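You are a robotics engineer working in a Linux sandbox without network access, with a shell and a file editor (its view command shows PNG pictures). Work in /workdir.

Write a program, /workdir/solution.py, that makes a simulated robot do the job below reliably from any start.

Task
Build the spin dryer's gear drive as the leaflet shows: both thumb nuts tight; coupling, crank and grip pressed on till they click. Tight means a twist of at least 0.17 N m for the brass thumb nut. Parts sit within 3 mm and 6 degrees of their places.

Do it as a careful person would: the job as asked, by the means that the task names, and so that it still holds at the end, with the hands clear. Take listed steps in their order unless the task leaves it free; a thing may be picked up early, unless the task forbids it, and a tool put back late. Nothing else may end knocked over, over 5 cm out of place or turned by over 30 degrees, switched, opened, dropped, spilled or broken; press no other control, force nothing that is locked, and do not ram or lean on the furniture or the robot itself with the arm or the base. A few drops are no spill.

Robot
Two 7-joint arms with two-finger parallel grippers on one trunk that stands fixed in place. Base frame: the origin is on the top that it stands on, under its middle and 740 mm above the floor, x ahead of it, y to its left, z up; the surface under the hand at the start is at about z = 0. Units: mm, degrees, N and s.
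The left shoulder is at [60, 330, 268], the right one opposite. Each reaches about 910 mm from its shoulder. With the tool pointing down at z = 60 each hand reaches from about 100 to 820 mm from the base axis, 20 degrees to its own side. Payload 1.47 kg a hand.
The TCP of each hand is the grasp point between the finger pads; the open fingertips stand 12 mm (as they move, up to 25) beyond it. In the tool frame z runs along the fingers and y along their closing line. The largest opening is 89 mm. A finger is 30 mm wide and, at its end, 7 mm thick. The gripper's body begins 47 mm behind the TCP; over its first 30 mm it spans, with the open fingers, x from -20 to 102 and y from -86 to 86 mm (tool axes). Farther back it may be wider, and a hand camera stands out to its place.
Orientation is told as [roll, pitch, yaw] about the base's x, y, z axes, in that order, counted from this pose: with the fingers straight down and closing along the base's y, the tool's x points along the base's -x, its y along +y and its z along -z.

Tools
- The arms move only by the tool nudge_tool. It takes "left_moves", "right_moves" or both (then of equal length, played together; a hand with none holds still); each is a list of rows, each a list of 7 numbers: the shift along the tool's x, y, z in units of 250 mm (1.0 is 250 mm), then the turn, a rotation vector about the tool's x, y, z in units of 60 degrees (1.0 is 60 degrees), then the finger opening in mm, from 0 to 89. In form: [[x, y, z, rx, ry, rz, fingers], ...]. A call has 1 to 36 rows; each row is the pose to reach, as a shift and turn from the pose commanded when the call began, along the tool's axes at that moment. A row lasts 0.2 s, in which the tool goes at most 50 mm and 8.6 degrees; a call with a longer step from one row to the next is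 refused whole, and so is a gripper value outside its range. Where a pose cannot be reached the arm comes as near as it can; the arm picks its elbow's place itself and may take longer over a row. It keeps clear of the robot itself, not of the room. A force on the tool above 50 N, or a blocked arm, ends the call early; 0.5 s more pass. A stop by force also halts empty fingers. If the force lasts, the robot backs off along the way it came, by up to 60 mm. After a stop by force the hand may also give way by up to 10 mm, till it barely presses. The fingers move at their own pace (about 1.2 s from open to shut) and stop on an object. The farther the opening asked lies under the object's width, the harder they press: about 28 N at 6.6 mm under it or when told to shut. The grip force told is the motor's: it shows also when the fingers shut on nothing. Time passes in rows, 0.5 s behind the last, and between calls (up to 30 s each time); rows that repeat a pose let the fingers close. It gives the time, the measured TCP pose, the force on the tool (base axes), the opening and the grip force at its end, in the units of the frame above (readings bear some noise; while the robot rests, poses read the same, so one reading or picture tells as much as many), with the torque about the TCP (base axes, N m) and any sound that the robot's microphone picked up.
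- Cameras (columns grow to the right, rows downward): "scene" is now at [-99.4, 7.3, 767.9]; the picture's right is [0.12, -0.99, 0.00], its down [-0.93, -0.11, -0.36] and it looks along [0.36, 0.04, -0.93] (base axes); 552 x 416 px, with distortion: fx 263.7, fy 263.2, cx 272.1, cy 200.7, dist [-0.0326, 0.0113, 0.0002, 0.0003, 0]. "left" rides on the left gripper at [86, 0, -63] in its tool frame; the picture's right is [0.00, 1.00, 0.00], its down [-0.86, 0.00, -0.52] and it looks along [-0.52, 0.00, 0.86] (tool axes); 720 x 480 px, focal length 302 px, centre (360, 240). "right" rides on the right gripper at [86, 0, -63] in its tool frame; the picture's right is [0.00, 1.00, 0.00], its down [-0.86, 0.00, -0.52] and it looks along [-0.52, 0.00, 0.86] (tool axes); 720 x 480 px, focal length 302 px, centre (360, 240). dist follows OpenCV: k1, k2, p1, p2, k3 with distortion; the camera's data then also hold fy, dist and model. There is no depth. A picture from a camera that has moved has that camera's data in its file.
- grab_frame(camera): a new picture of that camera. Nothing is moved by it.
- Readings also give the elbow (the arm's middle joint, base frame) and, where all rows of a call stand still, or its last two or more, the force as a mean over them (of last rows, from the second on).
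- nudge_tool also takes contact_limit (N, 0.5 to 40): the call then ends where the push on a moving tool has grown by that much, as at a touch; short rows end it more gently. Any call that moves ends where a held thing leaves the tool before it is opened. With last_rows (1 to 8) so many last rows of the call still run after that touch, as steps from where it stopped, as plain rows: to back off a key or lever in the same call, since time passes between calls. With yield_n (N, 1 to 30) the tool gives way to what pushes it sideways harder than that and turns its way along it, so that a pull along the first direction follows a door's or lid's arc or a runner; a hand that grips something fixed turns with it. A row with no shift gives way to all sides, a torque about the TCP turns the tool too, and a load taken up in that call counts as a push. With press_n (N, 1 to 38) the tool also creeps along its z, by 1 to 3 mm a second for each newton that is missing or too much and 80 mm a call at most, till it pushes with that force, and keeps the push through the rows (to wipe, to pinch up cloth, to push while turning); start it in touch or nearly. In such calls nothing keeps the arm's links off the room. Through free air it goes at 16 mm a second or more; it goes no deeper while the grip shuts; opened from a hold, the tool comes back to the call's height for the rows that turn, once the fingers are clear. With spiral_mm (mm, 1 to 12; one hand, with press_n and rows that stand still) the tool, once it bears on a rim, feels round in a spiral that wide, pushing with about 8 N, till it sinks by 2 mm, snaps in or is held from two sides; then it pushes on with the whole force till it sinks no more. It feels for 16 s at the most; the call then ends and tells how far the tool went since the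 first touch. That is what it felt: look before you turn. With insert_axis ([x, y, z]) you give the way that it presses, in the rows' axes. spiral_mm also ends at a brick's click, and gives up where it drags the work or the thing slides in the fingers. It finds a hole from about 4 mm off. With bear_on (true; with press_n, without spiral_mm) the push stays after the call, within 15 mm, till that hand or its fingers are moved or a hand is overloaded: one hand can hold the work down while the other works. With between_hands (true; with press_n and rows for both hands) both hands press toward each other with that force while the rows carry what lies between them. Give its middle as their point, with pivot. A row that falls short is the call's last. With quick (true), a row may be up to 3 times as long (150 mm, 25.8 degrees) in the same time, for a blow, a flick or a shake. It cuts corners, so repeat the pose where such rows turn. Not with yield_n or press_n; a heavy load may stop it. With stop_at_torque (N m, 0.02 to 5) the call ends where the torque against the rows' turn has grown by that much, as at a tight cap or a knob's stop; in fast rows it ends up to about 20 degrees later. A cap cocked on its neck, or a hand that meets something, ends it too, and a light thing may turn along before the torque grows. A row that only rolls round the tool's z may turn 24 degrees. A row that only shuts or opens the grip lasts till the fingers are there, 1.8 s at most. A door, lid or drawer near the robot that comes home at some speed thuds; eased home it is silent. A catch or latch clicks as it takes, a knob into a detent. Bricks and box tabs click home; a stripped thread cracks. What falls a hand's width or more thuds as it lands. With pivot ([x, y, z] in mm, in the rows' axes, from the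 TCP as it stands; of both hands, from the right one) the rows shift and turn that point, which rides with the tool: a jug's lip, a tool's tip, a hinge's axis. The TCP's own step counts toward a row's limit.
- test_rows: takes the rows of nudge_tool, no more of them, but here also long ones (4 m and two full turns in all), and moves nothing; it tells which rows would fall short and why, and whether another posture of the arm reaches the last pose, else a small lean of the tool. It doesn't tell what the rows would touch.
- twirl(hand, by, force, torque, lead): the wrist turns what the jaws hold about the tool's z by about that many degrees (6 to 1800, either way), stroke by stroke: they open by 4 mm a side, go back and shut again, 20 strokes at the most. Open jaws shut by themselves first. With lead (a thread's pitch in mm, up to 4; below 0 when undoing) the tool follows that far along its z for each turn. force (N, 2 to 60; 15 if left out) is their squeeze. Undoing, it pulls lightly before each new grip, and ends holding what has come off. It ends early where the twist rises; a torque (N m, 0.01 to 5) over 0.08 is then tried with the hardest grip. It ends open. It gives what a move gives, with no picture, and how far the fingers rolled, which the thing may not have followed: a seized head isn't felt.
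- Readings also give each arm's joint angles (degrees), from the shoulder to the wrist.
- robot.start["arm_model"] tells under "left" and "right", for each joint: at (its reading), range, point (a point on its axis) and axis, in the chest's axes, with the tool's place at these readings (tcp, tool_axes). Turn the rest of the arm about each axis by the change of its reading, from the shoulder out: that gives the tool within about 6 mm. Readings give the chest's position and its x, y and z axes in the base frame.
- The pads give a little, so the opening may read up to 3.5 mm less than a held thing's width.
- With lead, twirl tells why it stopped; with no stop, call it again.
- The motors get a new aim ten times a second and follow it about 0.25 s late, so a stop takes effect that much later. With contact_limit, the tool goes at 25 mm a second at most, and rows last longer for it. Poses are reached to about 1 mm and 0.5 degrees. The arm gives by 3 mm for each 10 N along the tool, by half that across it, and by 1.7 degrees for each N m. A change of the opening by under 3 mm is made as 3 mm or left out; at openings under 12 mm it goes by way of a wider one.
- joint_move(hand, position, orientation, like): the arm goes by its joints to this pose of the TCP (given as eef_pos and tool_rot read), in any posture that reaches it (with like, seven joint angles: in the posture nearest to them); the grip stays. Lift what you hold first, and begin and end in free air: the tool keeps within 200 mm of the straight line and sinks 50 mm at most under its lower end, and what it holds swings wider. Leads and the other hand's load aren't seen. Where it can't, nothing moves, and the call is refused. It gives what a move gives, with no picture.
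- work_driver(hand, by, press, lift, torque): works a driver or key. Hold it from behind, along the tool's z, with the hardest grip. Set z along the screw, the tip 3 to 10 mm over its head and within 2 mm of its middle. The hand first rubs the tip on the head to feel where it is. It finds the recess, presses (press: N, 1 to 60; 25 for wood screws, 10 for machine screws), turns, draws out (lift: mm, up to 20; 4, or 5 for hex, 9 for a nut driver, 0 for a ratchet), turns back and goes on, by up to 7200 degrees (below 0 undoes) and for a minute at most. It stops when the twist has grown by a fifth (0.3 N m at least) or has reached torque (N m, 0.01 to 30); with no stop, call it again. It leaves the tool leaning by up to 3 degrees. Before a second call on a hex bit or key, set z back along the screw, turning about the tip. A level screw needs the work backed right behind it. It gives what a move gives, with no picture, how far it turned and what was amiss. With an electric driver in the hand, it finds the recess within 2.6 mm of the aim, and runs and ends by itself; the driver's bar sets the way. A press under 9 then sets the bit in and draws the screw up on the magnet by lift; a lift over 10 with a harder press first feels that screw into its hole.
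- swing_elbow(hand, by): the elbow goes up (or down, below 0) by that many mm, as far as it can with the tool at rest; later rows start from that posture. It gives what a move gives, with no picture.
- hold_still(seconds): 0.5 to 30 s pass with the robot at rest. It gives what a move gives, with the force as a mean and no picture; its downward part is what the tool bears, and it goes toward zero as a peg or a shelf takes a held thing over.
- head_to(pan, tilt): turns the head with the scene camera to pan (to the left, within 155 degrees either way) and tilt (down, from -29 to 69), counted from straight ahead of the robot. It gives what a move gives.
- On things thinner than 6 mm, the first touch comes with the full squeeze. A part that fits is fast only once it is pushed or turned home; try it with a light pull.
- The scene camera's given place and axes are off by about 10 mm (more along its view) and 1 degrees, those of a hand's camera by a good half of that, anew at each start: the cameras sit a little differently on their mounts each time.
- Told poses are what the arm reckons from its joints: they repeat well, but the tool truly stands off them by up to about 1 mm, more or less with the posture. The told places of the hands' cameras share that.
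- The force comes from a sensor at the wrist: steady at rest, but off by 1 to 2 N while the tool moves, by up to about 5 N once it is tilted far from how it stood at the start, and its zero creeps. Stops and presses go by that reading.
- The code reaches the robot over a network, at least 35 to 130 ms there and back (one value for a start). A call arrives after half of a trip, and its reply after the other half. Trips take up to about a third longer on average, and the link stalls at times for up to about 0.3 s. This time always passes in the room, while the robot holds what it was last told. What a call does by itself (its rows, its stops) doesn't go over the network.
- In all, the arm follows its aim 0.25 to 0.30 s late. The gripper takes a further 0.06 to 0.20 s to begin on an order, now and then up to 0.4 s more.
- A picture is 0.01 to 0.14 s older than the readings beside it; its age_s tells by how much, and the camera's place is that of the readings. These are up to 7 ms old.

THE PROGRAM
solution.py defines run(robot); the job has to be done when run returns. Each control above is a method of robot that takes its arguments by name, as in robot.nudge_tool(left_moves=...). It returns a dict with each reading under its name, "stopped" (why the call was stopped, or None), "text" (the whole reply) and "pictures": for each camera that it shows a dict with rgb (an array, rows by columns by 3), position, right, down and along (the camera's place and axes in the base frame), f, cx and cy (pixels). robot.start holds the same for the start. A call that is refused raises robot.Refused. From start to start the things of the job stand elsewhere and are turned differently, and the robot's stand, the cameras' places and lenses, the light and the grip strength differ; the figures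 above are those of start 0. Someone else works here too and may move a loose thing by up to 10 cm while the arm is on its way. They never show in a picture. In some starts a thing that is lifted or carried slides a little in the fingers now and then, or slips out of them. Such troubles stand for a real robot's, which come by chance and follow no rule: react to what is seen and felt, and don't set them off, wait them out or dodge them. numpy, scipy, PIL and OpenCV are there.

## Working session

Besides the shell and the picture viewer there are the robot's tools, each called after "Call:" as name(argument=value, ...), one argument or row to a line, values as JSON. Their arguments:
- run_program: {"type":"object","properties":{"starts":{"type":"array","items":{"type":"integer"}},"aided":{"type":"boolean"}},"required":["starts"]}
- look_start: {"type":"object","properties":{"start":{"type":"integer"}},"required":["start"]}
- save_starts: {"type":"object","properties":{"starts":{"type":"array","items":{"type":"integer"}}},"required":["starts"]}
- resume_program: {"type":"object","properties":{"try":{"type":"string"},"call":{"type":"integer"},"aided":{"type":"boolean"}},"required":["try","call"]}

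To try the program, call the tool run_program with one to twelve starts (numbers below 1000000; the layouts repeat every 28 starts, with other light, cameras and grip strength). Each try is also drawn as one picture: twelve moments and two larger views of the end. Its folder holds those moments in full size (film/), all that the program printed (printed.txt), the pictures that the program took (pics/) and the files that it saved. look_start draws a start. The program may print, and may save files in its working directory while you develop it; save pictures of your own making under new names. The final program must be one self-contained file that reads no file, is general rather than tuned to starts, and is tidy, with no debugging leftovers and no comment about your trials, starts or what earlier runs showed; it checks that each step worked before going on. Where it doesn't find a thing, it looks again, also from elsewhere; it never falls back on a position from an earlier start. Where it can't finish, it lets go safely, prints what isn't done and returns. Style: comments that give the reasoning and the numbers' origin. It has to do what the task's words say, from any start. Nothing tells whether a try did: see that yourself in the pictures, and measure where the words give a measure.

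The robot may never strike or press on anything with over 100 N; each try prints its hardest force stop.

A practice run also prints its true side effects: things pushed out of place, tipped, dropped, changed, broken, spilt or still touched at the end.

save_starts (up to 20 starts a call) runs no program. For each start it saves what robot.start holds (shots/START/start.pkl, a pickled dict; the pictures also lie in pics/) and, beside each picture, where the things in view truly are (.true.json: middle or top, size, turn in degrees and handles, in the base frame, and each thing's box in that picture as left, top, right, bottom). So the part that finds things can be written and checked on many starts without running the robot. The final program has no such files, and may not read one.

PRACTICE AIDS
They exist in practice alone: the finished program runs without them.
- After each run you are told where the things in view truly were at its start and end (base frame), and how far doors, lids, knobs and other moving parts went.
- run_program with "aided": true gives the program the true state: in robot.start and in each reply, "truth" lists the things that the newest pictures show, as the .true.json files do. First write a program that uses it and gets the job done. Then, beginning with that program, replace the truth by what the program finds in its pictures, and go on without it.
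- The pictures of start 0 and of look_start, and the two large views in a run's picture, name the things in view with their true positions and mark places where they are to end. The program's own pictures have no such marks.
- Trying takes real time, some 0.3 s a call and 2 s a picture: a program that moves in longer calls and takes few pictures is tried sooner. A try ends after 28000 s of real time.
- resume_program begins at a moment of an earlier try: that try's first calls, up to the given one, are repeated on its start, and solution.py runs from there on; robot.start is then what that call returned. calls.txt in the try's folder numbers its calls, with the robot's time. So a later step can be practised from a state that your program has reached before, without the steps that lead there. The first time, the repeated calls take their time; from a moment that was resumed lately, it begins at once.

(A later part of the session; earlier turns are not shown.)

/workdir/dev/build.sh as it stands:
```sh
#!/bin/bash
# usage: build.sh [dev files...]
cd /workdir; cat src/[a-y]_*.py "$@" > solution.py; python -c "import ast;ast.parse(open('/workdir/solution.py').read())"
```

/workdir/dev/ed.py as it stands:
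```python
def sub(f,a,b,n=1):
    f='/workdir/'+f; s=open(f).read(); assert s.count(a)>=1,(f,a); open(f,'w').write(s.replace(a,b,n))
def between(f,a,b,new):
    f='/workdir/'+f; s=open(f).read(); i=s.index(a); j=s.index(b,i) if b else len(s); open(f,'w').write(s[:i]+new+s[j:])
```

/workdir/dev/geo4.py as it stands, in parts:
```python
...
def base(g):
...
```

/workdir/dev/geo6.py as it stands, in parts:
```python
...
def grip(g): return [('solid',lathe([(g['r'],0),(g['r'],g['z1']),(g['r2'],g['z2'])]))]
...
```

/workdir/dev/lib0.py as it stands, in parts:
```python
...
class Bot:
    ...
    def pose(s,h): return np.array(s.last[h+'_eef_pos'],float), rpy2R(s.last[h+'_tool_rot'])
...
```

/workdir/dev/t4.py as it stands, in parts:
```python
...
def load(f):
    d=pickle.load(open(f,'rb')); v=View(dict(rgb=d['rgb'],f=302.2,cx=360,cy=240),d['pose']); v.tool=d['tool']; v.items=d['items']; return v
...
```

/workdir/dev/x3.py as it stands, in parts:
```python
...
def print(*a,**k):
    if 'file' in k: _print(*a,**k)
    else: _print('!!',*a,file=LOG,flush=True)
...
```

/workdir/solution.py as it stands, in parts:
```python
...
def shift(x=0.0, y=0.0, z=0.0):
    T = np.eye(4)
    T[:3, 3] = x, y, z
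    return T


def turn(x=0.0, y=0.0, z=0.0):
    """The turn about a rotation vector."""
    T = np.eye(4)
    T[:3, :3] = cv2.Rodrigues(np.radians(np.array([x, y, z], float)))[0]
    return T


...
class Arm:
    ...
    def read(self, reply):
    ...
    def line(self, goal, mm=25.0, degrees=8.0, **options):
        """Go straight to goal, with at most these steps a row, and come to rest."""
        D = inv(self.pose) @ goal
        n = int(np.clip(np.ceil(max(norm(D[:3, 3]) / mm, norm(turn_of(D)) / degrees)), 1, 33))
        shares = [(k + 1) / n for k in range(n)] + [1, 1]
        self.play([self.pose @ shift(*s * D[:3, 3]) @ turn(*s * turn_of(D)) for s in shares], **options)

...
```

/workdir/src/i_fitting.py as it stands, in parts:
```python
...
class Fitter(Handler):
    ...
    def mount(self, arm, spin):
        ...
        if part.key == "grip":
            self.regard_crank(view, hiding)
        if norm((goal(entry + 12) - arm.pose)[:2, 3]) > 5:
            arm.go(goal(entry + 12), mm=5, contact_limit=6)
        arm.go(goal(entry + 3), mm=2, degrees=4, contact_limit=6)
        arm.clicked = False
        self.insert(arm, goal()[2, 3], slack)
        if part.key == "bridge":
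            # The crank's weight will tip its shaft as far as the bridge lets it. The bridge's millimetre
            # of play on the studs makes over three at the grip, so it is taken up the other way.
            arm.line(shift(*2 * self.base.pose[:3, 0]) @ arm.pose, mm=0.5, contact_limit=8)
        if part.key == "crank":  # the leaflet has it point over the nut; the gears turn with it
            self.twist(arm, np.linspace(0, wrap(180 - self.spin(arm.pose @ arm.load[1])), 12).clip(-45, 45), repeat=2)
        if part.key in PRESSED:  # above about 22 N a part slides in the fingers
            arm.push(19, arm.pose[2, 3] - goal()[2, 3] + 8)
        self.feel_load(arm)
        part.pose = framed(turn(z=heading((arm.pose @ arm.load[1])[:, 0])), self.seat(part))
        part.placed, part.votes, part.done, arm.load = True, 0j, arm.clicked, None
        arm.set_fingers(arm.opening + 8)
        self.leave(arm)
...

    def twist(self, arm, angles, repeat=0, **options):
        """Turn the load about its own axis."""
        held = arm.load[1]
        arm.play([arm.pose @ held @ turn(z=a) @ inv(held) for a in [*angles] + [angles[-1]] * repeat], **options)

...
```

```bash
cd /workdir; for s in 38 39 40 41; do echo "== $s"; awk '/^MOUNT bridge/{f=1} f&&/insert to/{g=1} g{print} g&&/INSPECT/{f=0;g=0}' runs/062_start$s/log.txt | grep -v grab_ | cut -c1-190; grep -A0 '^AIM\|^  crank \[' runs/062_start$s/log.txt | awk '/AIM/{f=1} f' | tr '\n' ' '; echo; done; grep '!!' runs/062_start38/log.txt runs/062_start40/log.txt | cut -c1-140
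```

```text
== 38
  insert to z 71.5
#213 nudge l26[0.9 0.3 46.3 0 0 0 0] contact_limit=4 | t425 230.6 -15 89.7 / -0.4 -0.9 82 F -0.1 0.2 -1.1 Tz -0.02 w 32.1 27.8  STOP row 15 (left hand): touch 
#214 nudge l3[0 0 0 0 0 0 0] press_n=8 spiral_mm=2 | t443 229.6 -15.1 71 / -1.3 -1.2 81.7 F 0.7 3.1 7.3 Tz 0.27 w 32.1 28.2   the left tool went since the first touch: [-0.9, -0.2, -0.8]
  gap -0.5 side [-1.  -0.2]
#215 nudge l6[2 0 0 0 0 0 0] contact_limit=8 | t445 229.3 -15.1 70.9 / -1.3 -1.3 82 F 1.4 6.9 7.2 Tz -0.2 w 32.1 28.3   
#216 nudge l1[0 0 0 0 0 0 40.1] | t447 229.1 -15.1 70.9 / -1.3 -1.3 82.1 F 0.4 0 0 Tz -0.01 w 40.5 0.1   
#217 nudge l8[-0.9 -0.9 -80.2 0 0 0 40.1] | t449 227.2 -18.4 148.4 / -1.3 -1.3 82.1 F 0 0.1 -0.1 Tz -0.01 w 40.5 0.1   
  base [230.2 -13.9  -0. ] y-98.0 t0.0 m0.59 pinion:-2(0.68) white:2(0.49) yellow:-16(0.63)
  INSPECT bridge [ 0.6 -0.2  2.8] y-0.0 t0.0 m0.80 TRUTH d[-0.1 -0.5  1.9] y-98.0 t0 z[45.0, 52.0]
AIM 0.0 --   crank [ 0.2 -0.   0. ] y178.5 t3.0 m0.66 -- AIM 0.4 --   crank [0.3 0.  0. ] y-179.3 t2.7 m0.50 
== 39
  insert to z 71.7
#172 nudge r26[0.3 -0.1 46.7 0 0 0 0] contact_limit=4 | t326 292.7 -270.5 89.4 / 0.4 -0.5 -85.8 F 0.6 -0.1 -1.7 Tz -0.01 w 32.0 28.3  STOP row 16 (right hand): touch 
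#173 nudge r3[0 0 0 0 0 0 0] press_n=8 spiral_mm=2 | t344 293.5 -270 70.9 / 0.4 0.6 -84 F 0.3 0.4 7.3 Tz -0.8 w 32.3 28.1   the right tool went since the first touch: [0.2, 0.2, -1.2]
  gap -0.8 side [1.5 0.2]
#174 nudge r7[-2 -0.1 0 0 0 0 0] contact_limit=8 | t346 293.5 -270.2 70.9 / 0.4 0.7 -84 F -0.9 6 7.3 Tz -1.02 w 32.3 28.0   
#175 nudge r1[0 0 0 0 0 0 40.3] | t348 293.4 -270.2 70.8 / 0.4 0.7 -84.3 F 0.4 -0.1 -0.5 Tz -0.01 w 40.3 0.0   
#176 nudge r8[0.5 0.3 -81.1 0 0 0 40.3] | t350 292.3 -272.5 149 / 0.1 0.3 -81.8 F 0.7 0.1 -0.8 Tz -0.01 w 40.3 0.0   
  base [ 293.3 -270.     0.1] y-85.3 t0.0 m0.54 pinion:-13(0.61) white:9(0.36) yellow:17(1.02)
  INSPECT bridge [-0.5 -0.   1.3] y0.4 t0.0 m0.91 TRUTH d[0.3 0.5 0.6] y-85.0 t0 z[45.0, 52.0]
AIM 0.0 --   crank [-0.8 -0.   0. ] y-179.5 t5.2 m0.69 
== 40
  insert to z 72.2
#161 nudge r26[0.4 0.2 46.9 0 0 0 0] contact_limit=4 | t348 300.7 -269.6 72.1 / -0.2 -0.4 -98.2 F 0.3 0 -0.1 Tz -0.02 w 31.8 27.3  STOP row 25 (right hand): touch 
  gap -0.1 side [0.7 0.2]
#162 nudge r6[-2 0 0 0 0 0 0] contact_limit=8 | t350 300.2 -270.5 72.1 / -0.3 -0.3 -98.2 F -0.6 5.7 -0.2 Tz -0.06 w 31.8 27.8   
#163 nudge r1[0 0 0 0 0 0 39.8] | t352 300.2 -270.5 72 / -0.2 -0.4 -98.2 F 0 0.1 0.1 Tz -0.01 w 39.2 0.1   
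#164 nudge r8[-0.3 -0.1 -80.1 0 0 0 39.8] | t354 300.4 -271.7 152 / -0.2 -0.3 -98.2 F 0.2 -0.3 0 Tz -0.01 w 39.2 0.1   
  base [ 300.5 -269.3   -0. ] y-98.2 t0.0 m0.64 pinion:15(0.67) white:-7(0.27) yellow:-10(0.66)
  INSPECT bridge [0.9 0.1 1.4] y0.1 t0.0 m0.88 TRUTH d[ 0.4 -0.2  0.5] y-98.0 t0 z[45.0, 52.0]
AIM 0.0 --   crank [-0.1  0.   0. ] y179.3 t3.3 m0.71 
== 41
  insert to z 72.3
#166 nudge r26[-0.3 0.2 46.5 0 0 0 0] contact_limit=4 | t335 301.2 -227.3 72.6 / -0.3 0.4 -90.7 F -0.9 0 1.2 Tz -0.01 w 31.9 27.5  STOP row 24 (right hand): touch 
  gap 0.3 side [0.4 0. ]
#167 nudge r6[-2 0 0 0 0 0 0] contact_limit=8 | t337 301.1 -227.5 72.7 / -0.3 0.4 -90.7 F -2.1 6.2 -0.6 Tz -0.06 w 31.9 28.2   
#168 nudge r1[0 0 0 0 0 0 39.9] | t338 301.1 -227.5 72.6 / -0.3 0.4 -90.7 F -0.5 0.2 -0.3 Tz 0.01 w 39.1 0.1   
#169 nudge r8[0.3 -0.2 -79.1 0 0 0 39.9] | t341 301.2 -229.6 151.5 / -0.3 0.4 -90.7 F -0.6 0.1 0 Tz 0.0 w 39.1 0.0   
  base [ 301.1 -227.3   -0.1] y-90.7 t0.0 m0.61 pinion:9(0.55) white:-1(0.35) yellow:-23(0.88)
  INSPECT bridge [ 0.9 -0.5  2. ] y-0.1 t0.0 m0.87 TRUTH d[-0.4 -0.2  1. ] y-91.0 t0 z[45.0, 52.0]
AIM 0.0 --   crank [-0.2  0.   0. ] y177.0 t0.9 m0.74 -- AIM 0.4 --   crank [0. 0. 0.] y179.8 t0.9 m0.67 
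runs/062_start38/log.txt:!! the silver bridge plate slipped out of the fingers
runs/062_start38/log.txt:!! the silver bridge plate slipped out of the fingers
runs/062_start38/log.txt:!! the right arm did not get there: stopped (right hand): the held thing left the tool; the commanded pose is now t
runs/062_start38/log.txt:!! the brass thumb nut slipped out of the fingers
runs/062_start38/log.txt:!! no hand can get at the brass thumb nut
runs/062_start38/log.txt:!! the brass thumb nut lies otherwise than it seemed
runs/062_start38/log.txt:!! the left arm did not get there: stopped (left hand): the held thing left the tool; the commanded pose is now the
runs/062_start38/log.txt:!! the brass thumb nut slipped out of the fingers
runs/062_start40/log.txt:!! the right arm did not get there: stopped (right hand): the held thing left the tool; the commanded pose is now t
runs/062_start40/log.txt:!! the brass thumb nut slipped out of the fingers
runs/062_start40/log.txt:!! the brass thumb nut slipped out of the fingers
runs/062_start40/log.txt:!! the brass thumb nut is not where it was
runs/062_start40/log.txt:!! the right arm did not get there: stopped (right hand): the held thing left the tool; the commanded pose is now t
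runs/062_start40/log.txt:!! the black crank grip slipped out of the fingers
```

```bash
cd /workdir; cat > /tmp/m3.py <<'E'
import pickle,glob,numpy as np,sys
def tape(f):
    with open(f,'rb') as h:
        while True:
            try: yield pickle.load(h)
            except Exception: return
for s in sys.argv[1:]:
    prev=None; out=[]
    for n,(name,r) in enumerate(tape(f'/workdir/runs/{s}/tape.pkl')):
        if isinstance(r,dict) and r.get('truth'):
            for t in r['truth']:
                if t['name']=='silver bridge plate' and 46<t['centre'][2]<51 and (t['centre'],t['yaw'])!=prev: prev=(t['centre'],t['yaw']); out.append(f"#{n} {t['centre']} {t['yaw']}")
    print(s,' ; '.join(out))
E
python3 /tmp/m3.py 062_start38 062_start39 062_start40 062_start41; awk '/^MOUNT bridge/{f=1} f' runs/062_start39/log.txt | awk '/^#/{n=$1} /^[A-Z!]/{print n, $0}' | cut -c1-100 | head -30
```

```text
062_start38 #214 [230.0, -14.0, 49.0] -98.0 ; #510 [230.0, -14.0, 48.0] -98.0
062_start39 #173 [293.0, -270.0, 49.0] -85.0 ; #327 [293.0, -270.0, 48.0] -85.0
062_start40 #161 [301.0, -270.0, 49.0] -98.0 ; #162 [300.0, -270.0, 49.0] -98.0 ; #381 [300.0, -270.0, 48.0] -98.0
062_start41 #166 [301.0, -227.0, 49.0] -91.0 ; #167 [301.0, -228.0, 49.0] -91.0 ; #363 [301.0, -228.0, 48.0] -91.0
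 MOUNT bridge spin 0 rate 12.8
#177 TAKE nut right [ 0.   0.  28.4] lean 0 rate 12.7 cpu 60
#187 MOUNT nut spin 0 rate 9.1
#204 SCREW
#240 TAKE nut right [-0.   0.  31.6] lean 25 rate 14.1 cpu 64
#251 SETDOWN nut right
#267 TAKE nut right [ 0.   0.  28.4] lean 0 rate 16.0 cpu 66
#277 MOUNT nut spin 240 rate 8.3
#293 SCREW
#329 TAKE coupling right [ 0.   0.  28.5] lean 0 rate 11.5 cpu 70
#340 MOUNT coupling spin 75 rate 13.5
#363 TAKE crank right [ 59.9 -21.5  40.1] lean 55 rate 25.6 cpu 76
#374 SETDOWN crank right
#392 TAKE crank right [ 0.   0.  28.4] lean 0 rate 11.7 cpu 80
#403 MOUNT crank spin 200 rate 15.3
#448 PRESS crank
#461 TAKE grip right [ 0.  19.2 41.6] lean 55 rate 20.6 cpu 85
#471 SETDOWN grip right
#496 TAKE grip right [ 0.   0.  40.5] lean 0 rate 17.0 cpu 89
#507 MOUNT grip spin 165 rate 22.0
#529 AIM 0.0
```

```bash
cd /workdir; cat > /tmp/e3.py <<'E'
exec(open('dev/ed.py').read())
sub('src/i_fitting.py','''            # The crank's weight will tip its shaft as far as the bridge lets it. The bridge's millimetre
            # of play on the studs makes over three at the grip, so it is taken up the other way.
            arm.line(shift(*2 * self.base.pose[:3, 0]) @ arm.pose, mm=0.5, contact_limit=8)
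''','''            self.take_up_play(arm)
''')
sub('src/i_fitting.py','''    def twist(self, arm, angles''','''    def take_up_play(self, arm):
        """Slide the bridge against its studs, towards the pinion.

        The crank's weight will tip its shaft the other way as far as the bridge lets it, and a millimetre
        there makes over three at the grip. The hand gives way by as much as the arm is bent, for any
        twist would wedge the bridge between the studs.
        """
        eased = shift(*arm.force * [0.15, 0.15, 0.3]) @ arm.pose @ turn(z=-1.7 * arm.torque[2])
        arm.line(shift(*2 * self.base.pose[:3, 0]) @ eased, mm=0.5)

    def twist(self, arm, angles''')
E
python3 /tmp/e3.py; dev/build.sh; cp solution.py /tmp/solution_063.py; diff /tmp/solution_061.py solution.py; cat > /tmp/t2.py <<'E'
exec(open('/workdir/solution.py').read())
import pickle
class R:
    start=pickle.load(open('/workdir/shots/250/start.pkl','rb')); Refused=RuntimeError
    def nudge_tool(s,**k): print(np.round(np.array(k['right_moves'])*[250,250,250,60,60,60,1],2)); return s.start
r=R(); r.start.update({'right_eef_pos':[293.5,-270,70.9],'right_tool_rot':[0.4,0.6,-84],'right_force':[0.3,0.4,7.3],'right_wrist_torque':[0,0,-0.8]})
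f=Fitter(r); f.base.pose=turn(z=-85.3); f.take_up_play(f.arms['right'])
E
python3 /tmp/t2.py
```

```text
2089a2090,2091
>         if part.key == "bridge":
>             self.take_up_play(arm)
2102a2105,2114
>     def take_up_play(self, arm):
>         """Slide the bridge against its studs, towards the pinion.
> 
>         The crank's weight will tip its shaft the other way as far as the bridge lets it, and a millimetre
>         there makes over three at the grip. The hand gives way by as much as the arm is bent, for any
>         twist would wedge the bridge between the studs.
>         """
>         eased = shift(*arm.force * [0.15, 0.15, 0.3]) @ arm.pose @ turn(z=-1.7 * arm.torque[2])
>         arm.line(shift(*2 * self.base.pose[:3, 0]) @ eased, mm=0.5)
> 
2261c2273
<         self.aimed = abs(miss) < 2 + play / 3  # the task's 3 mm at the grip are 2.8 degrees
---
>         self.aimed = abs(miss) < 1 + 0.8 * play  # the task's 3 mm at the grip are 2.8 degrees
[[-3.20e-01  0.00e+00 -3.70e-01  0.00e+00 -0.00e+00  2.30e-01  8.90e+01]
 [-6.40e-01  1.00e-02 -7.40e-01  0.00e+00 -0.00e+00  4.50e-01  8.90e+01]
 [-9.60e-01  1.00e-02 -1.10e+00  0.00e+00 -0.00e+00  6.80e-01  8.90e+01]
 [-1.28e+00  1.00e-02 -1.47e+00  0.00e+00 -0.00e+00  9.10e-01  8.90e+01]
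 [-1.60e+00  2.00e-02 -1.84e+00  0.00e+00 -0.00e+00  1.13e+00  8.90e+01]
 [-1.92e+00  2.00e-02 -2.21e+00  0.00e+00 -0.00e+00  1.36e+00  8.90e+01]
 [-1.92e+00  2.00e-02 -2.21e+00  0.00e+00 -0.00e+00  1.36e+00  8.90e+01]
 [-1.92e+00  2.00e-02 -2.21e+00  0.00e+00 -0.00e+00  1.36e+00  8.90e+01]]
```

Call:
run_program(
  starts=[268,269,270,271,272,273,274,275,276,277,278,279],
)

```text
start 268: the program ran to its end; ended at 1593 s after 894 calls; force stops 0; side effects: none; picture: runs/063_start268/film.png
truly, at the start (base frame, mm): red pinion middle [73.0, 73.0, 28.0], turned -133.0 degrees; white double gear middle [194.0, 154.0, 16.0], turned -171.0 degrees; black spacer middle [87.0, 209.0, 7.0], turned 27.0 degrees; yellow crank gear middle [312.0, 4.0, 31.0], turned -32.0 degrees; silver bridge plate middle [446.0, -253.0, 18.0], turned -28.0 degrees; brass thumb nut middle [297.0, -369.0, 7.0], turned 28.0 degrees; brass thumb nut middle [361.0, -311.0, 7.0], turned 163.0 degrees; green coupling middle [384.0, -71.0, 8.0], turned -142.0 degrees; grey crank middle [219.0, -221.0, 11.0], turned -129.0 degrees; black crank grip middle [224.0, -322.0, 11.0], turned 45.0 degrees; gear drive leaflet middle [497.0, 56.0, 133.0], turned -46.0 degrees; yellow spares bin middle [631.0, -448.0, 35.0], turned -55.0 degrees; bridge rest middle [449.0, -254.0, 7.0], turned -28.0 degrees
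truly, at the end (base frame, mm): red pinion middle [242.0, -84.0, 40.0], turned -173.0 degrees; white double gear middle [220.0, -59.0, 28.0], turned -136.0 degrees; yellow crank gear middle [196.0, -31.0, 54.0], turned -171.0 degrees; silver bridge plate middle [217.0, -54.0, 48.0], turned -49.0 degrees; brass thumb nut middle [273.0, -121.0, 58.0], turned 85.0 degrees; brass thumb nut middle [159.0, 13.0, 58.0], turned -102.0 degrees; green coupling middle [242.0, -84.0, 67.0], turned 15.0 degrees; grey crank middle [177.0, -7.0, 93.0], turned -51.0 degrees; black crank grip middle [157.0, 18.0, 105.0], turned -31.0 degrees; gear drive leaflet middle [497.0, 56.0, 133.0], turned -46.0 degrees; bridge rest middle [448.0, -254.0, 7.0], turned -28.0 degrees
the left arm did not get there: stopped (left hand): the held thing left the tool; the commanded pose is now the measured one
the black spacer slipped out of the fingers
the brass thumb nut slipped out of the fingers
the brass thumb nut is not where it was
the left arm did not get there: stopped (left hand): the held thing left the tool; the commanded pose is now the measured one
the brass thumb nut slipped out of the fingers
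the left arm did not get there: stopped (left hand): the held thing left the tool; the commanded pose is now the measured one
the brass thumb nut slipped out of the fingers
the left arm did not get there: stopped (left hand): the held thing left the tool; the commanded pose is now the measured one
the grey crank slipped out of the fingers
The gear drive is built.

start 269: the program ran to its end; ended at 1245 s after 615 calls; force stops 0; side effects: none; picture: runs/063_start269/film.png
truly, at the start (base frame, mm): red pinion middle [357.0, -116.0, 28.0], turned 17.0 degrees; white double gear middle [177.0, -151.0, 16.0], turned -145.0 degrees; black spacer middle [212.0, -335.0, 7.0], turned -13.0 degrees; yellow crank gear middle [273.0, -136.0, 31.0], turned 157.0 degrees; silver bridge plate middle [330.0, -507.0, 18.0], turned -64.0 degrees; brass thumb nut middle [390.0, -350.0, 7.0], turned 32.0 degrees; brass thumb nut middle [202.0, -566.0, 7.0], turned -66.0 degrees; green coupling middle [165.0, -335.0, 8.0], turned -128.0 degrees; grey crank middle [295.0, -689.0, 11.0], turned -88.0 degrees; black crank grip middle [107.0, -524.0, 11.0], turned -3.0 degrees; yellow spares bin middle [385.0, 247.0, 35.0], turned -91.0 degrees; gear drive leaflet middle [542.0, -366.0, 133.0], turned -93.0 degrees; yellow spares bin middle [604.0, 221.0, 35.0], turned -96.0 degrees; yellow spares bin middle [317.0, -881.0, 35.0], turned -99.0 degrees
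truly, at the end (base frame, mm): red pinion middle [105.0, -254.0, 8.0], turned -65.0 degrees; white double gear middle [177.0, -150.0, 16.0], turned -144.0 degrees; black spacer middle [212.0, -335.0, 7.0], turned -13.0 degrees; yellow crank gear middle [273.0, -136.0, 31.0], turned 157.0 degrees; silver bridge plate middle [330.0, -507.0, 18.0], turned -64.0 degrees; brass thumb nut middle [390.0, -350.0, 7.0], turned 32.0 degrees; green coupling middle [360.0, -30.0, 8.0], turned 171.0 degrees; grey crank middle [295.0, -689.0, 11.0], turned -88.0 degrees; gear drive leaflet middle [542.0, -366.0, 133.0], turned -93.0 degrees; yellow spares bin middle [385.0, 247.0, 35.0], turned -91.0 degrees; yellow spares bin middle [604.0, 221.0, 35.0], turned -96.0 degrees
the right hand did not get there: stopped in row 5 (right hand): the force on the tool changed by as much as was asked; the commanded pose now lies on the row's line, as far along as the tool got
the right hand did not get there: stopped in row 5 (right hand): the force on the tool changed by as much as was asked; the commanded pose now lies on the row's line, as far along as the tool got
the right arm did not get there: stopped (right hand): the held thing left the tool; the commanded pose is now the measured one
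the red pinion slipped out of the fingers
the fingers missed the red pinion
there is no room to look from several sides
the fingers missed the red pinion
there is no room to look from several sides
the fingers missed the red pinion
there is no room to look from several sides
the fingers missed the red pinion
there is no room to look from several sides
the fingers missed the red pinion
there is no room to look from several sides
the fingers missed the red pinion
there is no room to look from several sides
no hand can get at the red pinion
not found: red pinion
there is no room to look from several sides
not found: red pinion
there is no room to look from several sides
not found: red pinion
there is no room to look from several sides
not found: red pinion
there is no room to look from several sides
Not done: red pinion, white double gear, black spacer, yellow crank gear, silver bridge plate, brass thumb nut, brass thumb nut, green coupling, grey crank, black crank grip, turning the crank to its place

start 270: the program ran to its end; ended at 1295 s after 637 calls; force stops 0; side effects: none; picture: runs/063_start270/film.png
truly, at the start (base frame, mm): red pinion middle [444.0, -92.0, 28.0], turned -112.0 degrees; white double gear middle [411.0, -215.0, 16.0], turned 129.0 degrees; black spacer middle [393.0, -125.0, 7.0], turned 154.0 degrees; yellow crank gear middle [243.0, -25.0, 31.0], turned -114.0 degrees; silver bridge plate middle [333.0, -438.0, 18.0], turned -115.0 degrees; brass thumb nut middle [119.0, -155.0, 7.0], turned -99.0 degrees; brass thumb nut middle [325.0, -164.0, 7.0], turned -52.0 degrees; grey crank middle [142.0, -234.0, 11.0], turned 90.0 degrees; black crank grip middle [194.0, -348.0, 11.0], turned -176.0 degrees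; bridge rest middle [332.0, -440.0, 7.0], turned -115.0 degrees; gear drive leaflet middle [576.0, -244.0, 133.0], turned -97.0 degrees; yellow spares bin middle [218.0, -779.0, 35.0], turned -105.0 degrees; yellow spares bin middle [439.0, -796.0, 35.0], turned -99.0 degrees
truly, at the end (base frame, mm): red pinion middle [248.0, -246.0, 40.0], turned -113.0 degrees; white double gear middle [254.0, -213.0, 28.0], turned 128.0 degrees; yellow crank gear middle [260.0, -177.0, 54.0], turned 135.0 degrees; silver bridge plate middle [256.0, -207.0, 48.0], turned -100.0 degrees; brass thumb nut middle [240.0, -293.0, 58.0], turned -64.0 degrees; brass thumb nut middle [270.0, -120.0, 58.0], turned -32.0 degrees; green coupling middle [248.0, -246.0, 68.0], turned -53.0 degrees; grey crank middle [265.0, -147.0, 93.0], turned -99.0 degrees; black crank grip middle [270.0, -115.0, 105.0], turned -110.0 degrees; bridge rest middle [332.0, -440.0, 7.0], turned -114.0 degrees; gear drive leaflet middle [576.0, -244.0, 133.0], turned -97.0 degrees
the white double gear is not where it was
the right arm did not get there: stopped (right hand): the held thing left the tool; the commanded pose is now the measured one
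the yellow crank gear slipped out of the fingers
the grey crank slipped out of the fingers
the black crank grip lies otherwise than it seemed
The gear drive is built.

start 271: the program ran to its end; ended at 1573 s after 722 calls; force stops 4, the hardest at 100 N; side effects: wg leaflet is still touched; picture: runs/063_start271/film.png
truly, at the start (base frame, mm): red pinion middle [236.0, -111.0, 28.0], turned 142.0 degrees; white double gear middle [40.0, 128.0, 16.0], turned -156.0 degrees; black spacer middle [108.0, -135.0, 7.0], turned 125.0 degrees; yellow crank gear middle [89.0, 36.0, 31.0], turned 30.0 degrees; silver bridge plate middle [355.0, -153.0, 18.0], turned -40.0 degrees; brass thumb nut middle [497.0, -208.0, 7.0], turned -45.0 degrees; brass thumb nut middle [345.0, 98.0, 7.0], turned 78.0 degrees; green coupling middle [270.0, -216.0, 8.0], turned 53.0 degrees; grey crank middle [74.0, -215.0, 11.0], turned 114.0 degrees; black crank grip middle [439.0, -73.0, 11.0], turned 122.0 degrees; gear drive leaflet middle [483.0, 182.0, 133.0], turned -65.0 degrees; yellow spares bin middle [563.0, -429.0, 35.0], turned -63.0 degrees; bridge rest middle [357.0, -155.0, 7.0], turned -40.0 degrees
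truly, at the end (base frame, mm): red pinion middle [233.0, -10.0, 40.0], turned 58.0 degrees; white double gear middle [216.0, 19.0, 28.0], turned -47.0 degrees; yellow crank gear middle [91.0, 29.0, 31.0], turned 31.0 degrees; silver bridge plate middle [355.0, -153.0, 18.0], turned -40.0 degrees; brass thumb nut middle [497.0, -208.0, 7.0], turned -45.0 degrees; brass thumb nut middle [345.0, 98.0, 7.0], turned 78.0 degrees; green coupling middle [270.0, -216.0, 8.0], turned 53.0 degrees; grey crank middle [73.0, -203.0, 11.0], turned 122.0 degrees; black crank grip middle [439.0, -73.0, 11.0], turned 122.0 degrees; gear drive leaflet middle [550.0, 218.0, 133.0], turned -58.0 degrees; yellow spares bin middle [563.0, -429.0, 35.0], turned -63.0 degrees; bridge rest middle [357.0, -155.0, 7.0], turned -40.0 degrees; yellow spares bin middle [740.0, -297.0, 35.0], turned -57.0 degrees
and can get at the black spacer
not found: black spacer
the fingers missed the black spacer
the left hand did not get there: stopped in row 17 (left hand): the force on the tool changed by as much as was asked; the commanded pose now lies on the row's line, as far along as the tool got
the left hand did not get there: stopped in row 18 (left hand): the force on the tool changed by as much as was asked; the commanded pose now lies on the row's line, as far along as the tool got
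no hand can get at the black spacer
the black spacer is not where it was
the black spacer is not where it was
the fingers missed the black spacer
the black spacer is not where it was
the black spacer is not where it was
the left arm did not get there: stopped (left hand): the force on the tool passed its limit at 73 N (the readings are from after the stop); the commanded pose is now the measured one
the right arm did not get there: stopped (right hand): the force on the tool passed its limit at 87 N (the readings are from after the stop); the commanded pose is now the measured one
the right arm did not get there: out of reach
the black spacer lies otherwise than it seemed
the left hand did not get there: stopped in row 15 (left hand): the force on the tool changed by as much as was asked; the commanded pose now lies on the row's line, as far along as the tool got
the right arm did not get there: stopped (right hand): the force on the tool passed its limit at 100 N (the readings are from after the stop); the commanded pose is now the measured one
the right arm did not get there: out of reach
the left arm finds no free way
the right hand did not get there: stopped in row 11 (right hand): the force on the tool changed by as much as was asked; the commanded pose now lies on the row's line, as far along as the tool got
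the left arm did not get there: out of reach
the left arm did not get there: stopped (left hand): the force on the tool passed its limit at 58 N (the readings are from after the stop); the commanded pose is now the measured one
the left arm finds no free way
the left arm finds no free way
the left arm finds no free way
the left arm finds no free way
the left arm finds no free way
the left arm finds no free way
the left arm finds no free way
the left arm finds no free way
the left arm finds no free way
Not done: black spacer, yellow crank gear, silver bridge plate, brass thumb nut, brass thumb nut, green coupling, grey crank, black crank grip, turning the crank to its place

start 272: the program ran to its end; ended at 1290 s after 678 calls; force stops 0; side effects: none; picture: runs/063_start272/film.png
truly, at the start (base frame, mm): red pinion middle [381.0, 110.0, 28.0], turned 69.0 degrees; white double gear middle [175.0, 162.0, 16.0], turned 33.0 degrees; black spacer middle [165.0, 84.0, 7.0], turned -3.0 degrees; yellow crank gear middle [114.0, 1.0, 31.0], turned -158.0 degrees; silver bridge plate middle [221.0, -305.0, 18.0], turned -96.0 degrees; brass thumb nut middle [58.0, -239.0, 7.0], turned 124.0 degrees; brass thumb nut middle [67.0, 126.0, 7.0], turned -170.0 degrees; green coupling middle [346.0, 39.0, 8.0], turned 81.0 degrees; grey crank middle [145.0, -203.0, 11.0], turned -3.0 degrees; black crank grip middle [-58.0, -84.0, 11.0], turned -31.0 degrees; gear drive leaflet middle [514.0, -47.0, 133.0], turned -94.0 degrees; bridge rest middle [220.0, -307.0, 7.0], turned -96.0 degrees; yellow spares bin middle [414.0, -612.0, 35.0], turned -98.0 degrees
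truly, at the end (base frame, mm): red pinion middle [213.0, -66.0, 40.0], turned -42.0 degrees; white double gear middle [219.0, -33.0, 28.0], turned 114.0 degrees; black spacer middle [224.0, 4.0, 17.0], turned -100.0 degrees; yellow crank gear middle [224.0, 4.0, 54.0], turned 141.0 degrees; silver bridge plate middle [220.0, -27.0, 48.0], turned -99.0 degrees; brass thumb nut middle [233.0, 61.0, 58.0], turned -33.0 degrees; brass thumb nut middle [206.0, -113.0, 58.0], turned -178.0 degrees; green coupling middle [213.0, -66.0, 68.0], turned -77.0 degrees; grey crank middle [229.0, 34.0, 93.0], turned -98.0 degrees; black crank grip middle [233.0, 65.0, 105.0], turned 145.0 degrees; gear drive leaflet middle [514.0, -47.0, 133.0], turned -94.0 degrees; bridge rest middle [220.0, -308.0, 7.0], turned -96.0 degrees
the grey crank slipped out of the fingers
The gear drive is built.

start 273: the program ran to its end; ended at 1090 s after 593 calls; force stops 0; side effects: none; picture: runs/063_start273/film.png
truly, at the start (base frame, mm): red pinion middle [76.0, -76.0, 28.0], turned 165.0 degrees; white double gear middle [416.0, -217.0, 16.0], turned 76.0 degrees; black spacer middle [472.0, -305.0, 7.0], turned 42.0 degrees; yellow crank gear middle [203.0, -372.0, 31.0], turned 132.0 degrees; silver bridge plate middle [378.0, -537.0, 18.0], turned -103.0 degrees; brass thumb nut middle [317.0, -155.0, 7.0], turned 146.0 degrees; brass thumb nut middle [283.0, -699.0, 7.0], turned -5.0 degrees; green coupling middle [212.0, -624.0, 8.0], turned -86.0 degrees; grey crank middle [271.0, -521.0, 11.0], turned 85.0 degrees; black crank grip middle [509.0, -538.0, 11.0], turned -72.0 degrees
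truly, at the end (base frame, mm): white double gear middle [321.0, -311.0, 28.0], turned -17.0 degrees; black spacer middle [319.0, -275.0, 17.0], turned -111.0 degrees; yellow crank gear middle [319.0, -275.0, 54.0], turned -82.0 degrees; silver bridge plate middle [321.0, -305.0, 48.0], turned -87.0 degrees; brass thumb nut middle [326.0, -392.0, 58.0], turned 60.0 degrees; brass thumb nut middle [316.0, -217.0, 58.0], turned -177.0 degrees; green coupling middle [323.0, -345.0, 67.0], turned 12.0 degrees; grey crank middle [318.0, -245.0, 93.0], turned -88.0 degrees; black crank grip middle [316.0, -213.0, 105.0], turned 164.0 degrees; yellow spares bin middle [560.0, 259.0, 35.0], turned -89.0 degrees; gear drive leaflet middle [621.0, -244.0, 133.0], turned -87.0 degrees; yellow spares bin middle [340.0, 257.0, 35.0], turned -84.0 degrees; bridge rest middle [377.0, -539.0, 7.0], turned -102.0 degrees
The gear drive is built.

start 274: the program ran to its end; ended at 1257 s after 676 calls; force stops 0; side effects: none; picture: runs/063_start274/film.png
truly, at the start (base frame, mm): red pinion middle [111.0, -60.0, 28.0], turned 79.0 degrees; white double gear middle [-44.0, 177.0, 16.0], turned -83.0 degrees; black spacer middle [264.0, -152.0, 7.0], turned -60.0 degrees; yellow crank gear middle [124.0, 128.0, 31.0], turned 33.0 degrees; silver bridge plate middle [394.0, -169.0, 18.0], turned -76.0 degrees; brass thumb nut middle [297.0, 98.0, 7.0], turned -108.0 degrees; brass thumb nut middle [321.0, -360.0, 7.0], turned 63.0 degrees; green coupling middle [227.0, -229.0, 8.0], turned -9.0 degrees; grey crank middle [178.0, -164.0, 11.0], turned 7.0 degrees; black crank grip middle [350.0, -1.0, 11.0], turned -121.0 degrees; yellow spares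 bin middle [642.0, -421.0, 35.0], turned -56.0 degrees; yellow spares bin middle [800.0, -267.0, 35.0], turned -50.0 degrees; gear drive leaflet middle [544.0, 90.0, 133.0], turned -38.0 degrees; bridge rest middle [395.0, -171.0, 7.0], turned -76.0 degrees
truly, at the end (base frame, mm): white double gear middle [242.0, -19.0, 28.0], turned -84.0 degrees; yellow crank gear middle [218.0, 9.0, 54.0], turned -178.0 degrees; silver bridge plate middle [237.0, -15.0, 48.0], turned -51.0 degrees; brass thumb nut middle [182.0, 54.0, 58.0], turned 52.0 degrees; brass thumb nut middle [293.0, -83.0, 58.0], turned -135.0 degrees; green coupling middle [262.0, -46.0, 68.0], turned 75.0 degrees; grey crank middle [200.0, 33.0, 93.0], turned -52.0 degrees; black crank grip middle [180.0, 58.0, 105.0], turned 56.0 degrees; gear drive leaflet middle [544.0, 90.0, 133.0], turned -38.0 degrees; bridge rest middle [395.0, -171.0, 7.0], turned -76.0 degrees
The gear drive is built.

start 275: the program ran to its end; ended at 1104 s after 553 calls; force stops 0; side effects: none; picture: runs/063_start275/film.png
truly, at the start (base frame, mm): red pinion middle [141.0, 178.0, 28.0], turned 46.0 degrees; white double gear middle [327.0, 356.0, 16.0], turned 157.0 degrees; black spacer middle [369.0, 127.0, 7.0], turned 14.0 degrees; yellow crank gear middle [528.0, 215.0, 31.0], turned 169.0 degrees; silver bridge plate middle [262.0, -210.0, 18.0], turned -76.0 degrees; brass thumb nut middle [360.0, 64.0, 7.0], turned -121.0 degrees; brass thumb nut middle [211.0, -50.0, 7.0], turned 74.0 degrees; green coupling middle [149.0, 101.0, 8.0], turned 53.0 degrees; grey crank middle [103.0, 27.0, 11.0], turned -76.0 degrees; black crank grip middle [183.0, -141.0, 11.0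], turned -113.0 degrees; gear drive leaflet middle [538.0, -73.0, 133.0], turned -98.0 degrees; bridge rest middle [262.0, -213.0, 7.0], turned -76.0 degrees
truly, at the end (base frame, mm): red pinion middle [259.0, 47.0, 40.0], turned 91.0 degrees; white double gear middle [267.0, 79.0, 28.0], turned -33.0 degrees; yellow crank gear middle [275.0, 115.0, 54.0], turned 15.0 degrees; silver bridge plate middle [269.0, 85.0, 48.0], turned -103.0 degrees; brass thumb nut middle [289.0, 171.0, 58.0], turned 3.0 degrees; brass thumb nut middle [248.0, 0.0, 58.0], turned 172.0 degrees; green coupling middle [259.0, 47.0, 67.0], turned -161.0 degrees; grey crank middle [282.0, 144.0, 93.0], turned -103.0 degrees; black crank grip middle [290.0, 175.0, 105.0], turned -123.0 degrees; yellow spares bin middle [447.0, 619.0, 35.0], turned -100.0 degrees; gear drive leaflet middle [538.0, -73.0, 133.0], turned -98.0 degrees; yellow spares bin middle [659.0, 558.0, 35.0], turned -105.0 degrees; bridge rest middle [262.0, -213.0, 7.0], turned -76.0 degrees
The gear drive is built.

start 276: the program ran to its end; ended at 1090 s after 578 calls; force stops 0; side effects: none; picture: runs/063_start276/film.png
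truly, at the start (base frame, mm): red pinion middle [118.0, 183.0, 28.0], turned -18.0 degrees; white double gear middle [113.0, 71.0, 16.0], turned -71.0 degrees; black spacer middle [335.0, -170.0, 7.0], turned -74.0 degrees; yellow crank gear middle [271.0, 129.0, 31.0], turned 68.0 degrees; silver bridge plate middle [255.0, -354.0, 18.0], turned -129.0 degrees; brass thumb nut middle [349.0, 69.0, 7.0], turned -113.0 degrees; brass thumb nut middle [368.0, -60.0, 7.0], turned 41.0 degrees; green coupling middle [320.0, -125.0, 8.0], turned 176.0 degrees; grey crank middle [48.0, -197.0, 11.0], turned -95.0 degrees; black crank grip middle [123.0, 0.0, 11.0], turned -176.0 degrees; gear drive leaflet middle [519.0, -137.0, 133.0], turned -104.0 degrees; bridge rest middle [253.0, -356.0, 7.0], turned -129.0 degrees; yellow spares bin middle [393.0, -653.0, 35.0], turned -100.0 degrees; yellow spares bin middle [173.0, -631.0, 35.0], turned -106.0 degrees
truly, at the end (base frame, mm): red pinion middle [213.0, -99.0, 40.0], turned -33.0 degrees; white double gear middle [220.0, -67.0, 28.0], turned -5.0 degrees; yellow crank gear middle [227.0, -31.0, 54.0], turned -163.0 degrees; silver bridge plate middle [221.0, -61.0, 48.0], turned -101.0 degrees; brass thumb nut middle [205.0, -146.0, 58.0], turned -133.0 degrees; brass thumb nut middle [237.0, 26.0, 58.0], turned -155.0 degrees; green coupling middle [213.0, -99.0, 67.0], turned 139.0 degrees; grey crank middle [233.0, -1.0, 93.0], turned -102.0 degrees; black crank grip middle [240.0, 30.0, 105.0], turned -93.0 degrees; gear drive leaflet middle [519.0, -137.0, 133.0], turned -104.0 degrees; bridge rest middle [253.0, -356.0, 7.0], turned -129.0 degrees
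the brass thumb nut is not where it was
The gear drive is built.

start 277: the program ran to its end; ended at 1236 s after 668 calls; force stops 0; side effects: none; picture: runs/063_start277/film.png
truly, at the start (base frame, mm): red pinion middle [136.0, 165.0, 28.0], turned 12.0 degrees; white double gear middle [221.0, 316.0, 16.0], turned -175.0 degrees; black spacer middle [147.0, 17.0, 7.0], turned 30.0 degrees; yellow crank gear middle [394.0, 305.0, 31.0], turned -154.0 degrees; silver bridge plate middle [290.0, -165.0, 18.0], turned -94.0 degrees; brass thumb nut middle [324.0, 57.0, 7.0], turned -170.0 degrees; brass thumb nut middle [211.0, 233.0, 7.0], turned 39.0 degrees; green coupling middle [381.0, -236.0, 8.0], turned 57.0 degrees; grey crank middle [195.0, -318.0, 11.0], turned 98.0 degrees; black crank grip middle [207.0, -103.0, 11.0], turned 116.0 degrees; gear drive leaflet middle [547.0, 146.0, 133.0], turned -93.0 degrees; bridge rest middle [290.0, -168.0, 7.0], turned -94.0 degrees
truly, at the end (base frame, mm): red pinion middle [227.0, 35.0, 40.0], turned -169.0 degrees; white double gear middle [229.0, 68.0, 28.0], turned -7.0 degrees; yellow crank gear middle [231.0, 104.0, 54.0], turned -154.0 degrees; silver bridge plate middle [229.0, 74.0, 48.0], turned -94.0 degrees; brass thumb nut middle [235.0, 162.0, 58.0], turned -70.0 degrees; brass thumb nut middle [224.0, -13.0, 58.0], turned -7.0 degrees; green coupling middle [227.0, 35.0, 68.0], turned 150.0 degrees; grey crank middle [234.0, 135.0, 93.0], turned -95.0 degrees; black crank grip middle [236.0, 167.0, 105.0], turned -52.0 degrees; gear drive leaflet middle [547.0, 146.0, 133.0], turned -93.0 degrees; bridge rest middle [304.0, -170.0, 7.0], turned -106.0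 degrees
the left arm did not get there: stopped (left hand): the held thing left the tool; the commanded pose is now the measured one
the green coupling slipped out of the fingers
the grey crank slipped out of the fingers
the right arm finds no free way
the grey crank slipped out of the fingers
the right arm did not get there: stopped (right hand): the held thing left the tool; the commanded pose is now the measured one
the black crank grip slipped out of the fingers
The gear drive is built.

start 278: the program ran to its end; ended at 1292 s after 678 calls; force stops 0; side effects: none; picture: runs/063_start278/film.png
truly, at the start (base frame, mm): red pinion middle [103.0, -165.0, 28.0], turned -77.0 degrees; white double gear middle [329.0, -14.0, 16.0], turned -58.0 degrees; black spacer middle [541.0, -255.0, 7.0], turned 76.0 degrees; yellow crank gear middle [225.0, -171.0, 31.0], turned -156.0 degrees; silver bridge plate middle [330.0, -443.0, 18.0], turned -78.0 degrees; brass thumb nut middle [460.0, -371.0, 7.0], turned 49.0 degrees; brass thumb nut middle [454.0, -439.0, 7.0], turned 89.0 degrees; green coupling middle [531.0, -510.0, 8.0], turned -114.0 degrees; black crank grip middle [253.0, -361.0, 11.0], turned 120.0 degrees; bridge rest middle [330.0, -445.0, 7.0], turned -78.0 degrees; yellow spares bin middle [497.0, -806.0, 35.0], turned -88.0 degrees
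truly, at the end (base frame, mm): red pinion middle [370.0, -288.0, 40.0], turned -151.0 degrees; white double gear middle [366.0, -255.0, 28.0], turned 132.0 degrees; yellow crank gear middle [361.0, -218.0, 54.0], turned -83.0 degrees; silver bridge plate middle [366.0, -249.0, 48.0], turned -83.0 degrees; brass thumb nut middle [376.0, -335.0, 58.0], turned 43.0 degrees; brass thumb nut middle [354.0, -161.0, 58.0], turned 25.0 degrees; green coupling middle [370.0, -288.0, 67.0], turned -23.0 degrees; grey crank middle [357.0, -188.0, 93.0], turned -82.0 degrees; black crank grip middle [353.0, -157.0, 105.0], turned 55.0 degrees; gear drive leaflet middle [671.0, -143.0, 133.0], turned -83.0 degrees; bridge rest middle [330.0, -445.0, 7.0], turned -78.0 degrees
the right arm did not get there: stopped (right hand): the held thing left the tool; the commanded pose is now the measured one
the red pinion slipped out of the fingers
the right arm did not get there: stopped (right hand): the held thing left the tool; the commanded pose is now the measured one
the white double gear slipped out of the fingers
the right arm did not get there: stopped (right hand): the held thing left the tool; the commanded pose is now the measured one
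the green coupling slipped out of the fingers
the right arm finds no free way
The gear drive is built.

start 279: the program ran to its end; ended at 1100 s after 573 calls; force stops 0; side effects: none; picture: runs/063_start279/film.png
truly, at the start (base frame, mm): red pinion middle [209.0, -347.0, 28.0], turned 143.0 degrees; white double gear middle [559.0, -95.0, 16.0], turned -93.0 degrees; black spacer middle [354.0, -95.0, 7.0], turned 132.0 degrees; yellow crank gear middle [396.0, -393.0, 31.0], turned 65.0 degrees; silver bridge plate middle [334.0, -648.0, 18.0], turned -101.0 degrees; brass thumb nut middle [187.0, -602.0, 7.0], turned -114.0 degrees; brass thumb nut middle [368.0, -196.0, 7.0], turned 179.0 degrees; green coupling middle [353.0, -501.0, 8.0], turned 36.0 degrees; grey crank middle [272.0, -505.0, 11.0], turned 119.0 degrees; black crank grip middle [94.0, -734.0, 11.0], turned -81.0 degrees; yellow spares bin middle [417.0, 198.0, 35.0], turned -94.0 degrees; yellow spares bin middle [634.0, 162.0, 35.0], turned -99.0 degrees; bridge rest middle [333.0, -650.0, 7.0], turned -101.0 degrees; yellow spares bin middle [291.0, -925.0, 35.0], turned -102.0 degrees; gear drive leaflet middle [588.0, -391.0, 133.0], turned -94.0 degrees
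truly, at the end (base frame, mm): red pinion middle [295.0, -392.0, 40.0], turned 36.0 degrees; white double gear middle [299.0, -358.0, 28.0], turned -35.0 degrees; black spacer middle [304.0, -322.0, 17.0], turned 160.0 degrees; yellow crank gear middle [304.0, -322.0, 54.0], turned 83.0 degrees; silver bridge plate middle [300.0, -353.0, 48.0], turned -97.0 degrees; brass thumb nut middle [311.0, -264.0, 58.0], turned -157.0 degrees; brass thumb nut middle [289.0, -439.0, 58.0], turned -81.0 degrees; green coupling middle [296.0, -392.0, 68.0], turned 159.0 degrees; grey crank middle [307.0, -292.0, 93.0], turned -97.0 degrees; black crank grip middle [311.0, -260.0, 105.0], turned -24.0 degrees; yellow spares bin middle [634.0, 162.0, 35.0], turned -99.0 degrees; gear drive leaflet middle [588.0, -391.0, 133.0], turned -94.0 degrees; yellow spares bin middle [417.0, 198.0, 35.0], turned -94.0 degrees; bridge rest middle [333.0, -650.0, 7.0], turned -101.0 degrees
The gear drive is built.
```

```bash
cd /workdir; cat runs/063_start271/printed.txt | cut -c1-110 | head -40; ls runs/063_start271; ls runs/063_start271/pics | wc -l; awk '{printf "%s", ($4=="nudge_tool"?"n":($4=="joint_move"?"j":($4=="grab_frame"?"G":"?")))} NR%50==0{print "  <-" NR " " $2}' runs/063_start271/calls.txt; echo; cat dev/g41.py; cat dev/g40.py
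```

```text
the left arm did not get there: stopped (left hand): the held thing left the tool; the commanded pose is now t
the black spacer slipped out of the fingers
no hand can get at the black spacer
not found: black spacer
the fingers missed the black spacer
the left hand did not get there: stopped in row 17 (left hand): the force on the tool changed by as much as wa
the left hand did not get there: stopped in row 18 (left hand): the force on the tool changed by as much as wa
no hand can get at the black spacer
the black spacer is not where it was
the black spacer is not where it was
the fingers missed the black spacer
the black spacer is not where it was
the black spacer is not where it was
the left arm did not get there: stopped (left hand): the force on the tool passed its limit at 73 N (the readi
the right arm did not get there: stopped (right hand): the force on the tool passed its limit at 87 N (the rea
the right arm did not get there: out of reach
the black spacer lies otherwise than it seemed
the left hand did not get there: stopped in row 15 (left hand): the force on the tool changed by as much as wa
the right arm did not get there: stopped (right hand): the force on the tool passed its limit at 100 N (the re
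the right arm did not get there: out of reach
the left arm finds no free way
the right hand did not get there: stopped in row 11 (right hand): the force on the tool changed by as much as 
the left arm did not get there: out of reach
the left arm did not get there: stopped (left hand): the force on the tool passed its limit at 58 N (the readi
the left arm finds no free way
the left arm finds no free way
the left arm finds no free way
the left arm finds no free way
the left arm finds no free way
the left arm finds no free way
the left arm finds no free way
the left arm finds no free way
the left arm finds no free way
Not done: black spacer, yellow crank gear, silver bridge plate, brass thumb nut, brass thumb nut, green coupli
calls.txt
film
film.png
pics
printed.txt
solution.py
372
nnjGjGjjGGjjGjGjjGjjGjjjjGnjGnGnnGnnjjjjnGnnnnnGnj  <-50 125.4
jjjjGnGnnGnnjjjjjjjjnGnnnnnGnjjjjjGnGnnGnnjjjjjnGj  <-100 226.0
GjGjjjnGjGjGjjjjGjGjGjGjGjGjGjjGjGjGjGjGjGGjGjGjGj  <-150 338.4
jjjjGjjjjjGjjjjjjjGjjjjjGjjjGjjGjGjjjjjGjjjjjjjjjj  <-200 432.8
GjjGjjjjjjjGjjjjjGjjGjGjGjGjjjGnjjjGnnnnnjjjnGjjGn  <-250 539.2
jGnGnnnnjnGjjjGnjGnnnnnjnGjjjGnjjGnnnjjGnnnjjGnnnn  <-300 663.1
njnGjjGjjjjjjGjGjjGjjjGnjjjjjjGnjnGjGjGjjjjjjjGjGj  <-350 772.7
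GjGjjjGnjjjGnnnnnjjnGjGjjjjjjGnjjGnjjjjjjjjnGjjGjG  <-400 880.5
jGjGjGjGjGjGjGjGjGjGjjjjjGjjjjGjjjjGjjjjGjGjjjjjjG  <-450 989.0
njjjjjjjGnGnnnnjnGjjGjjjGjGjGjGjjGjGjGjGjGjGjGjGjG  <-500 1083.1
GjGjGjGjjGjjjGjGjjjjGjGnjjjjjjjGnjnGjGjjGjjjjjGjjG  <-550 1179.1
njjGnnnnnjnGjGjjGnjjjGnnnnnjnGjjGnjjjjjjjjGnnjjnGj  <-600 1298.7
GjjGnjGnnnnnjGjjjjGjGjjGjGjnGjGjGjjGjGjGjGjGjGjGjG  <-650 1408.5
jGGjGjGjjGjGnjjnjjjjjnjjnjjjGnnjGnnnjjnjjjjjjnnjjj  <-700 1514.6
Gnnnjjjjjjjnjnnnnnnnnn
# replay an unaided try from its pictures, with ideal arms
exec(open('/workdir/dev/replay.py').read())
def ghost(f,st):
    def pic(p): return {**json.load(open(p[:-3]+'json')),'rgb':np.array(Image.open(p).convert('RGB'))}
    ps=sorted(glob.glob(f'/workdir/runs/{f}/pics/*.png'),key=lambda p:int(p.split('/')[-1].split('_')[0]))
    class R:
        class Refused(Exception): pass
        start=pickle.load(open(f'/workdir/shots/{st}/start.pkl','rb'))
        def grab_frame(camera):
            if len(ps)<4: raise SystemError('no more pictures')
            p=ps.pop(3); P=pic(p)
            if camera!='scene': print('  pic',p[-13:],camera,'off %.0f'%norm((b.arms[camera].pose@b.arms[camera].told_camera)[:3,3]-P['position']))
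            return {'pictures':{camera:P}}
    R.start['pictures']={p.split('_')[-1][:-4]:pic(p) for p in ps[:3]}
    b=Fitter(R); return b
def jm(s,q): s.joints=np.array(q); s.pose=frames(s.side,q)[2][0]; s.stopped=None
WIDTH=[28]
def play(s,poses,openings=None,**o):
    T=poses[-1]; s.stopped=None
    if o.get('contact_limit')==3: T=shift(z=8)@T; s.stopped='touch'
    q=postures(s.side,T,like=s.joints)[0][0]; s.joints=q; s.pose=frames(s.side,q)[2][0]
    if openings: s.asked=openings[-1]; s.opening=s.asked or WIDTH[0]
Arm.joint_move=jm; Arm.play=play
import sys,glob,json,numpy as np
from PIL import Image,ImageDraw
f,a,b=sys.argv[1],int(sys.argv[2]),int(sys.argv[3])
ps=sorted(glob.glob(f'runs/{f}/pics/*.png'),key=lambda p:int(p.split('/')[-1].split('_')[0]))[3:]
calls=[l.split() for l in open(f'runs/{f}/calls.txt')]; grabs=[c for c in calls if c[3]=='grab_frame']; ims=[]
for p,g in zip(ps,grabs):
    n=int(p.split('/')[-1].split('_')[0])
    if a<=n<=b:
        j=json.load(open(p[:-3]+'json')); r,d,al=(np.array(j[k]) for k in('right','down','along'))
        x=-.856*d-.517*al; z=-.517*d+.856*al; tcp=np.array(j['position'])-86*x+63*z
        print(p.split('/')[-1],'call',g[0],g[1],'tcp',tcp.round(),'z',z.round(2),'x',x.round(2)); im=Image.open(p).resize((360,240)); ImageDraw.Draw(im).text((3,3),p.split('/')[-1],fill='red'); ims.append(im)
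W=Image.new('RGB',(1440,240*((len(ims)+3)//4)))
for k,im in enumerate(ims): W.paste(im,(k%4*360,k//4*240))
W.save('/tmp/a.png')
```

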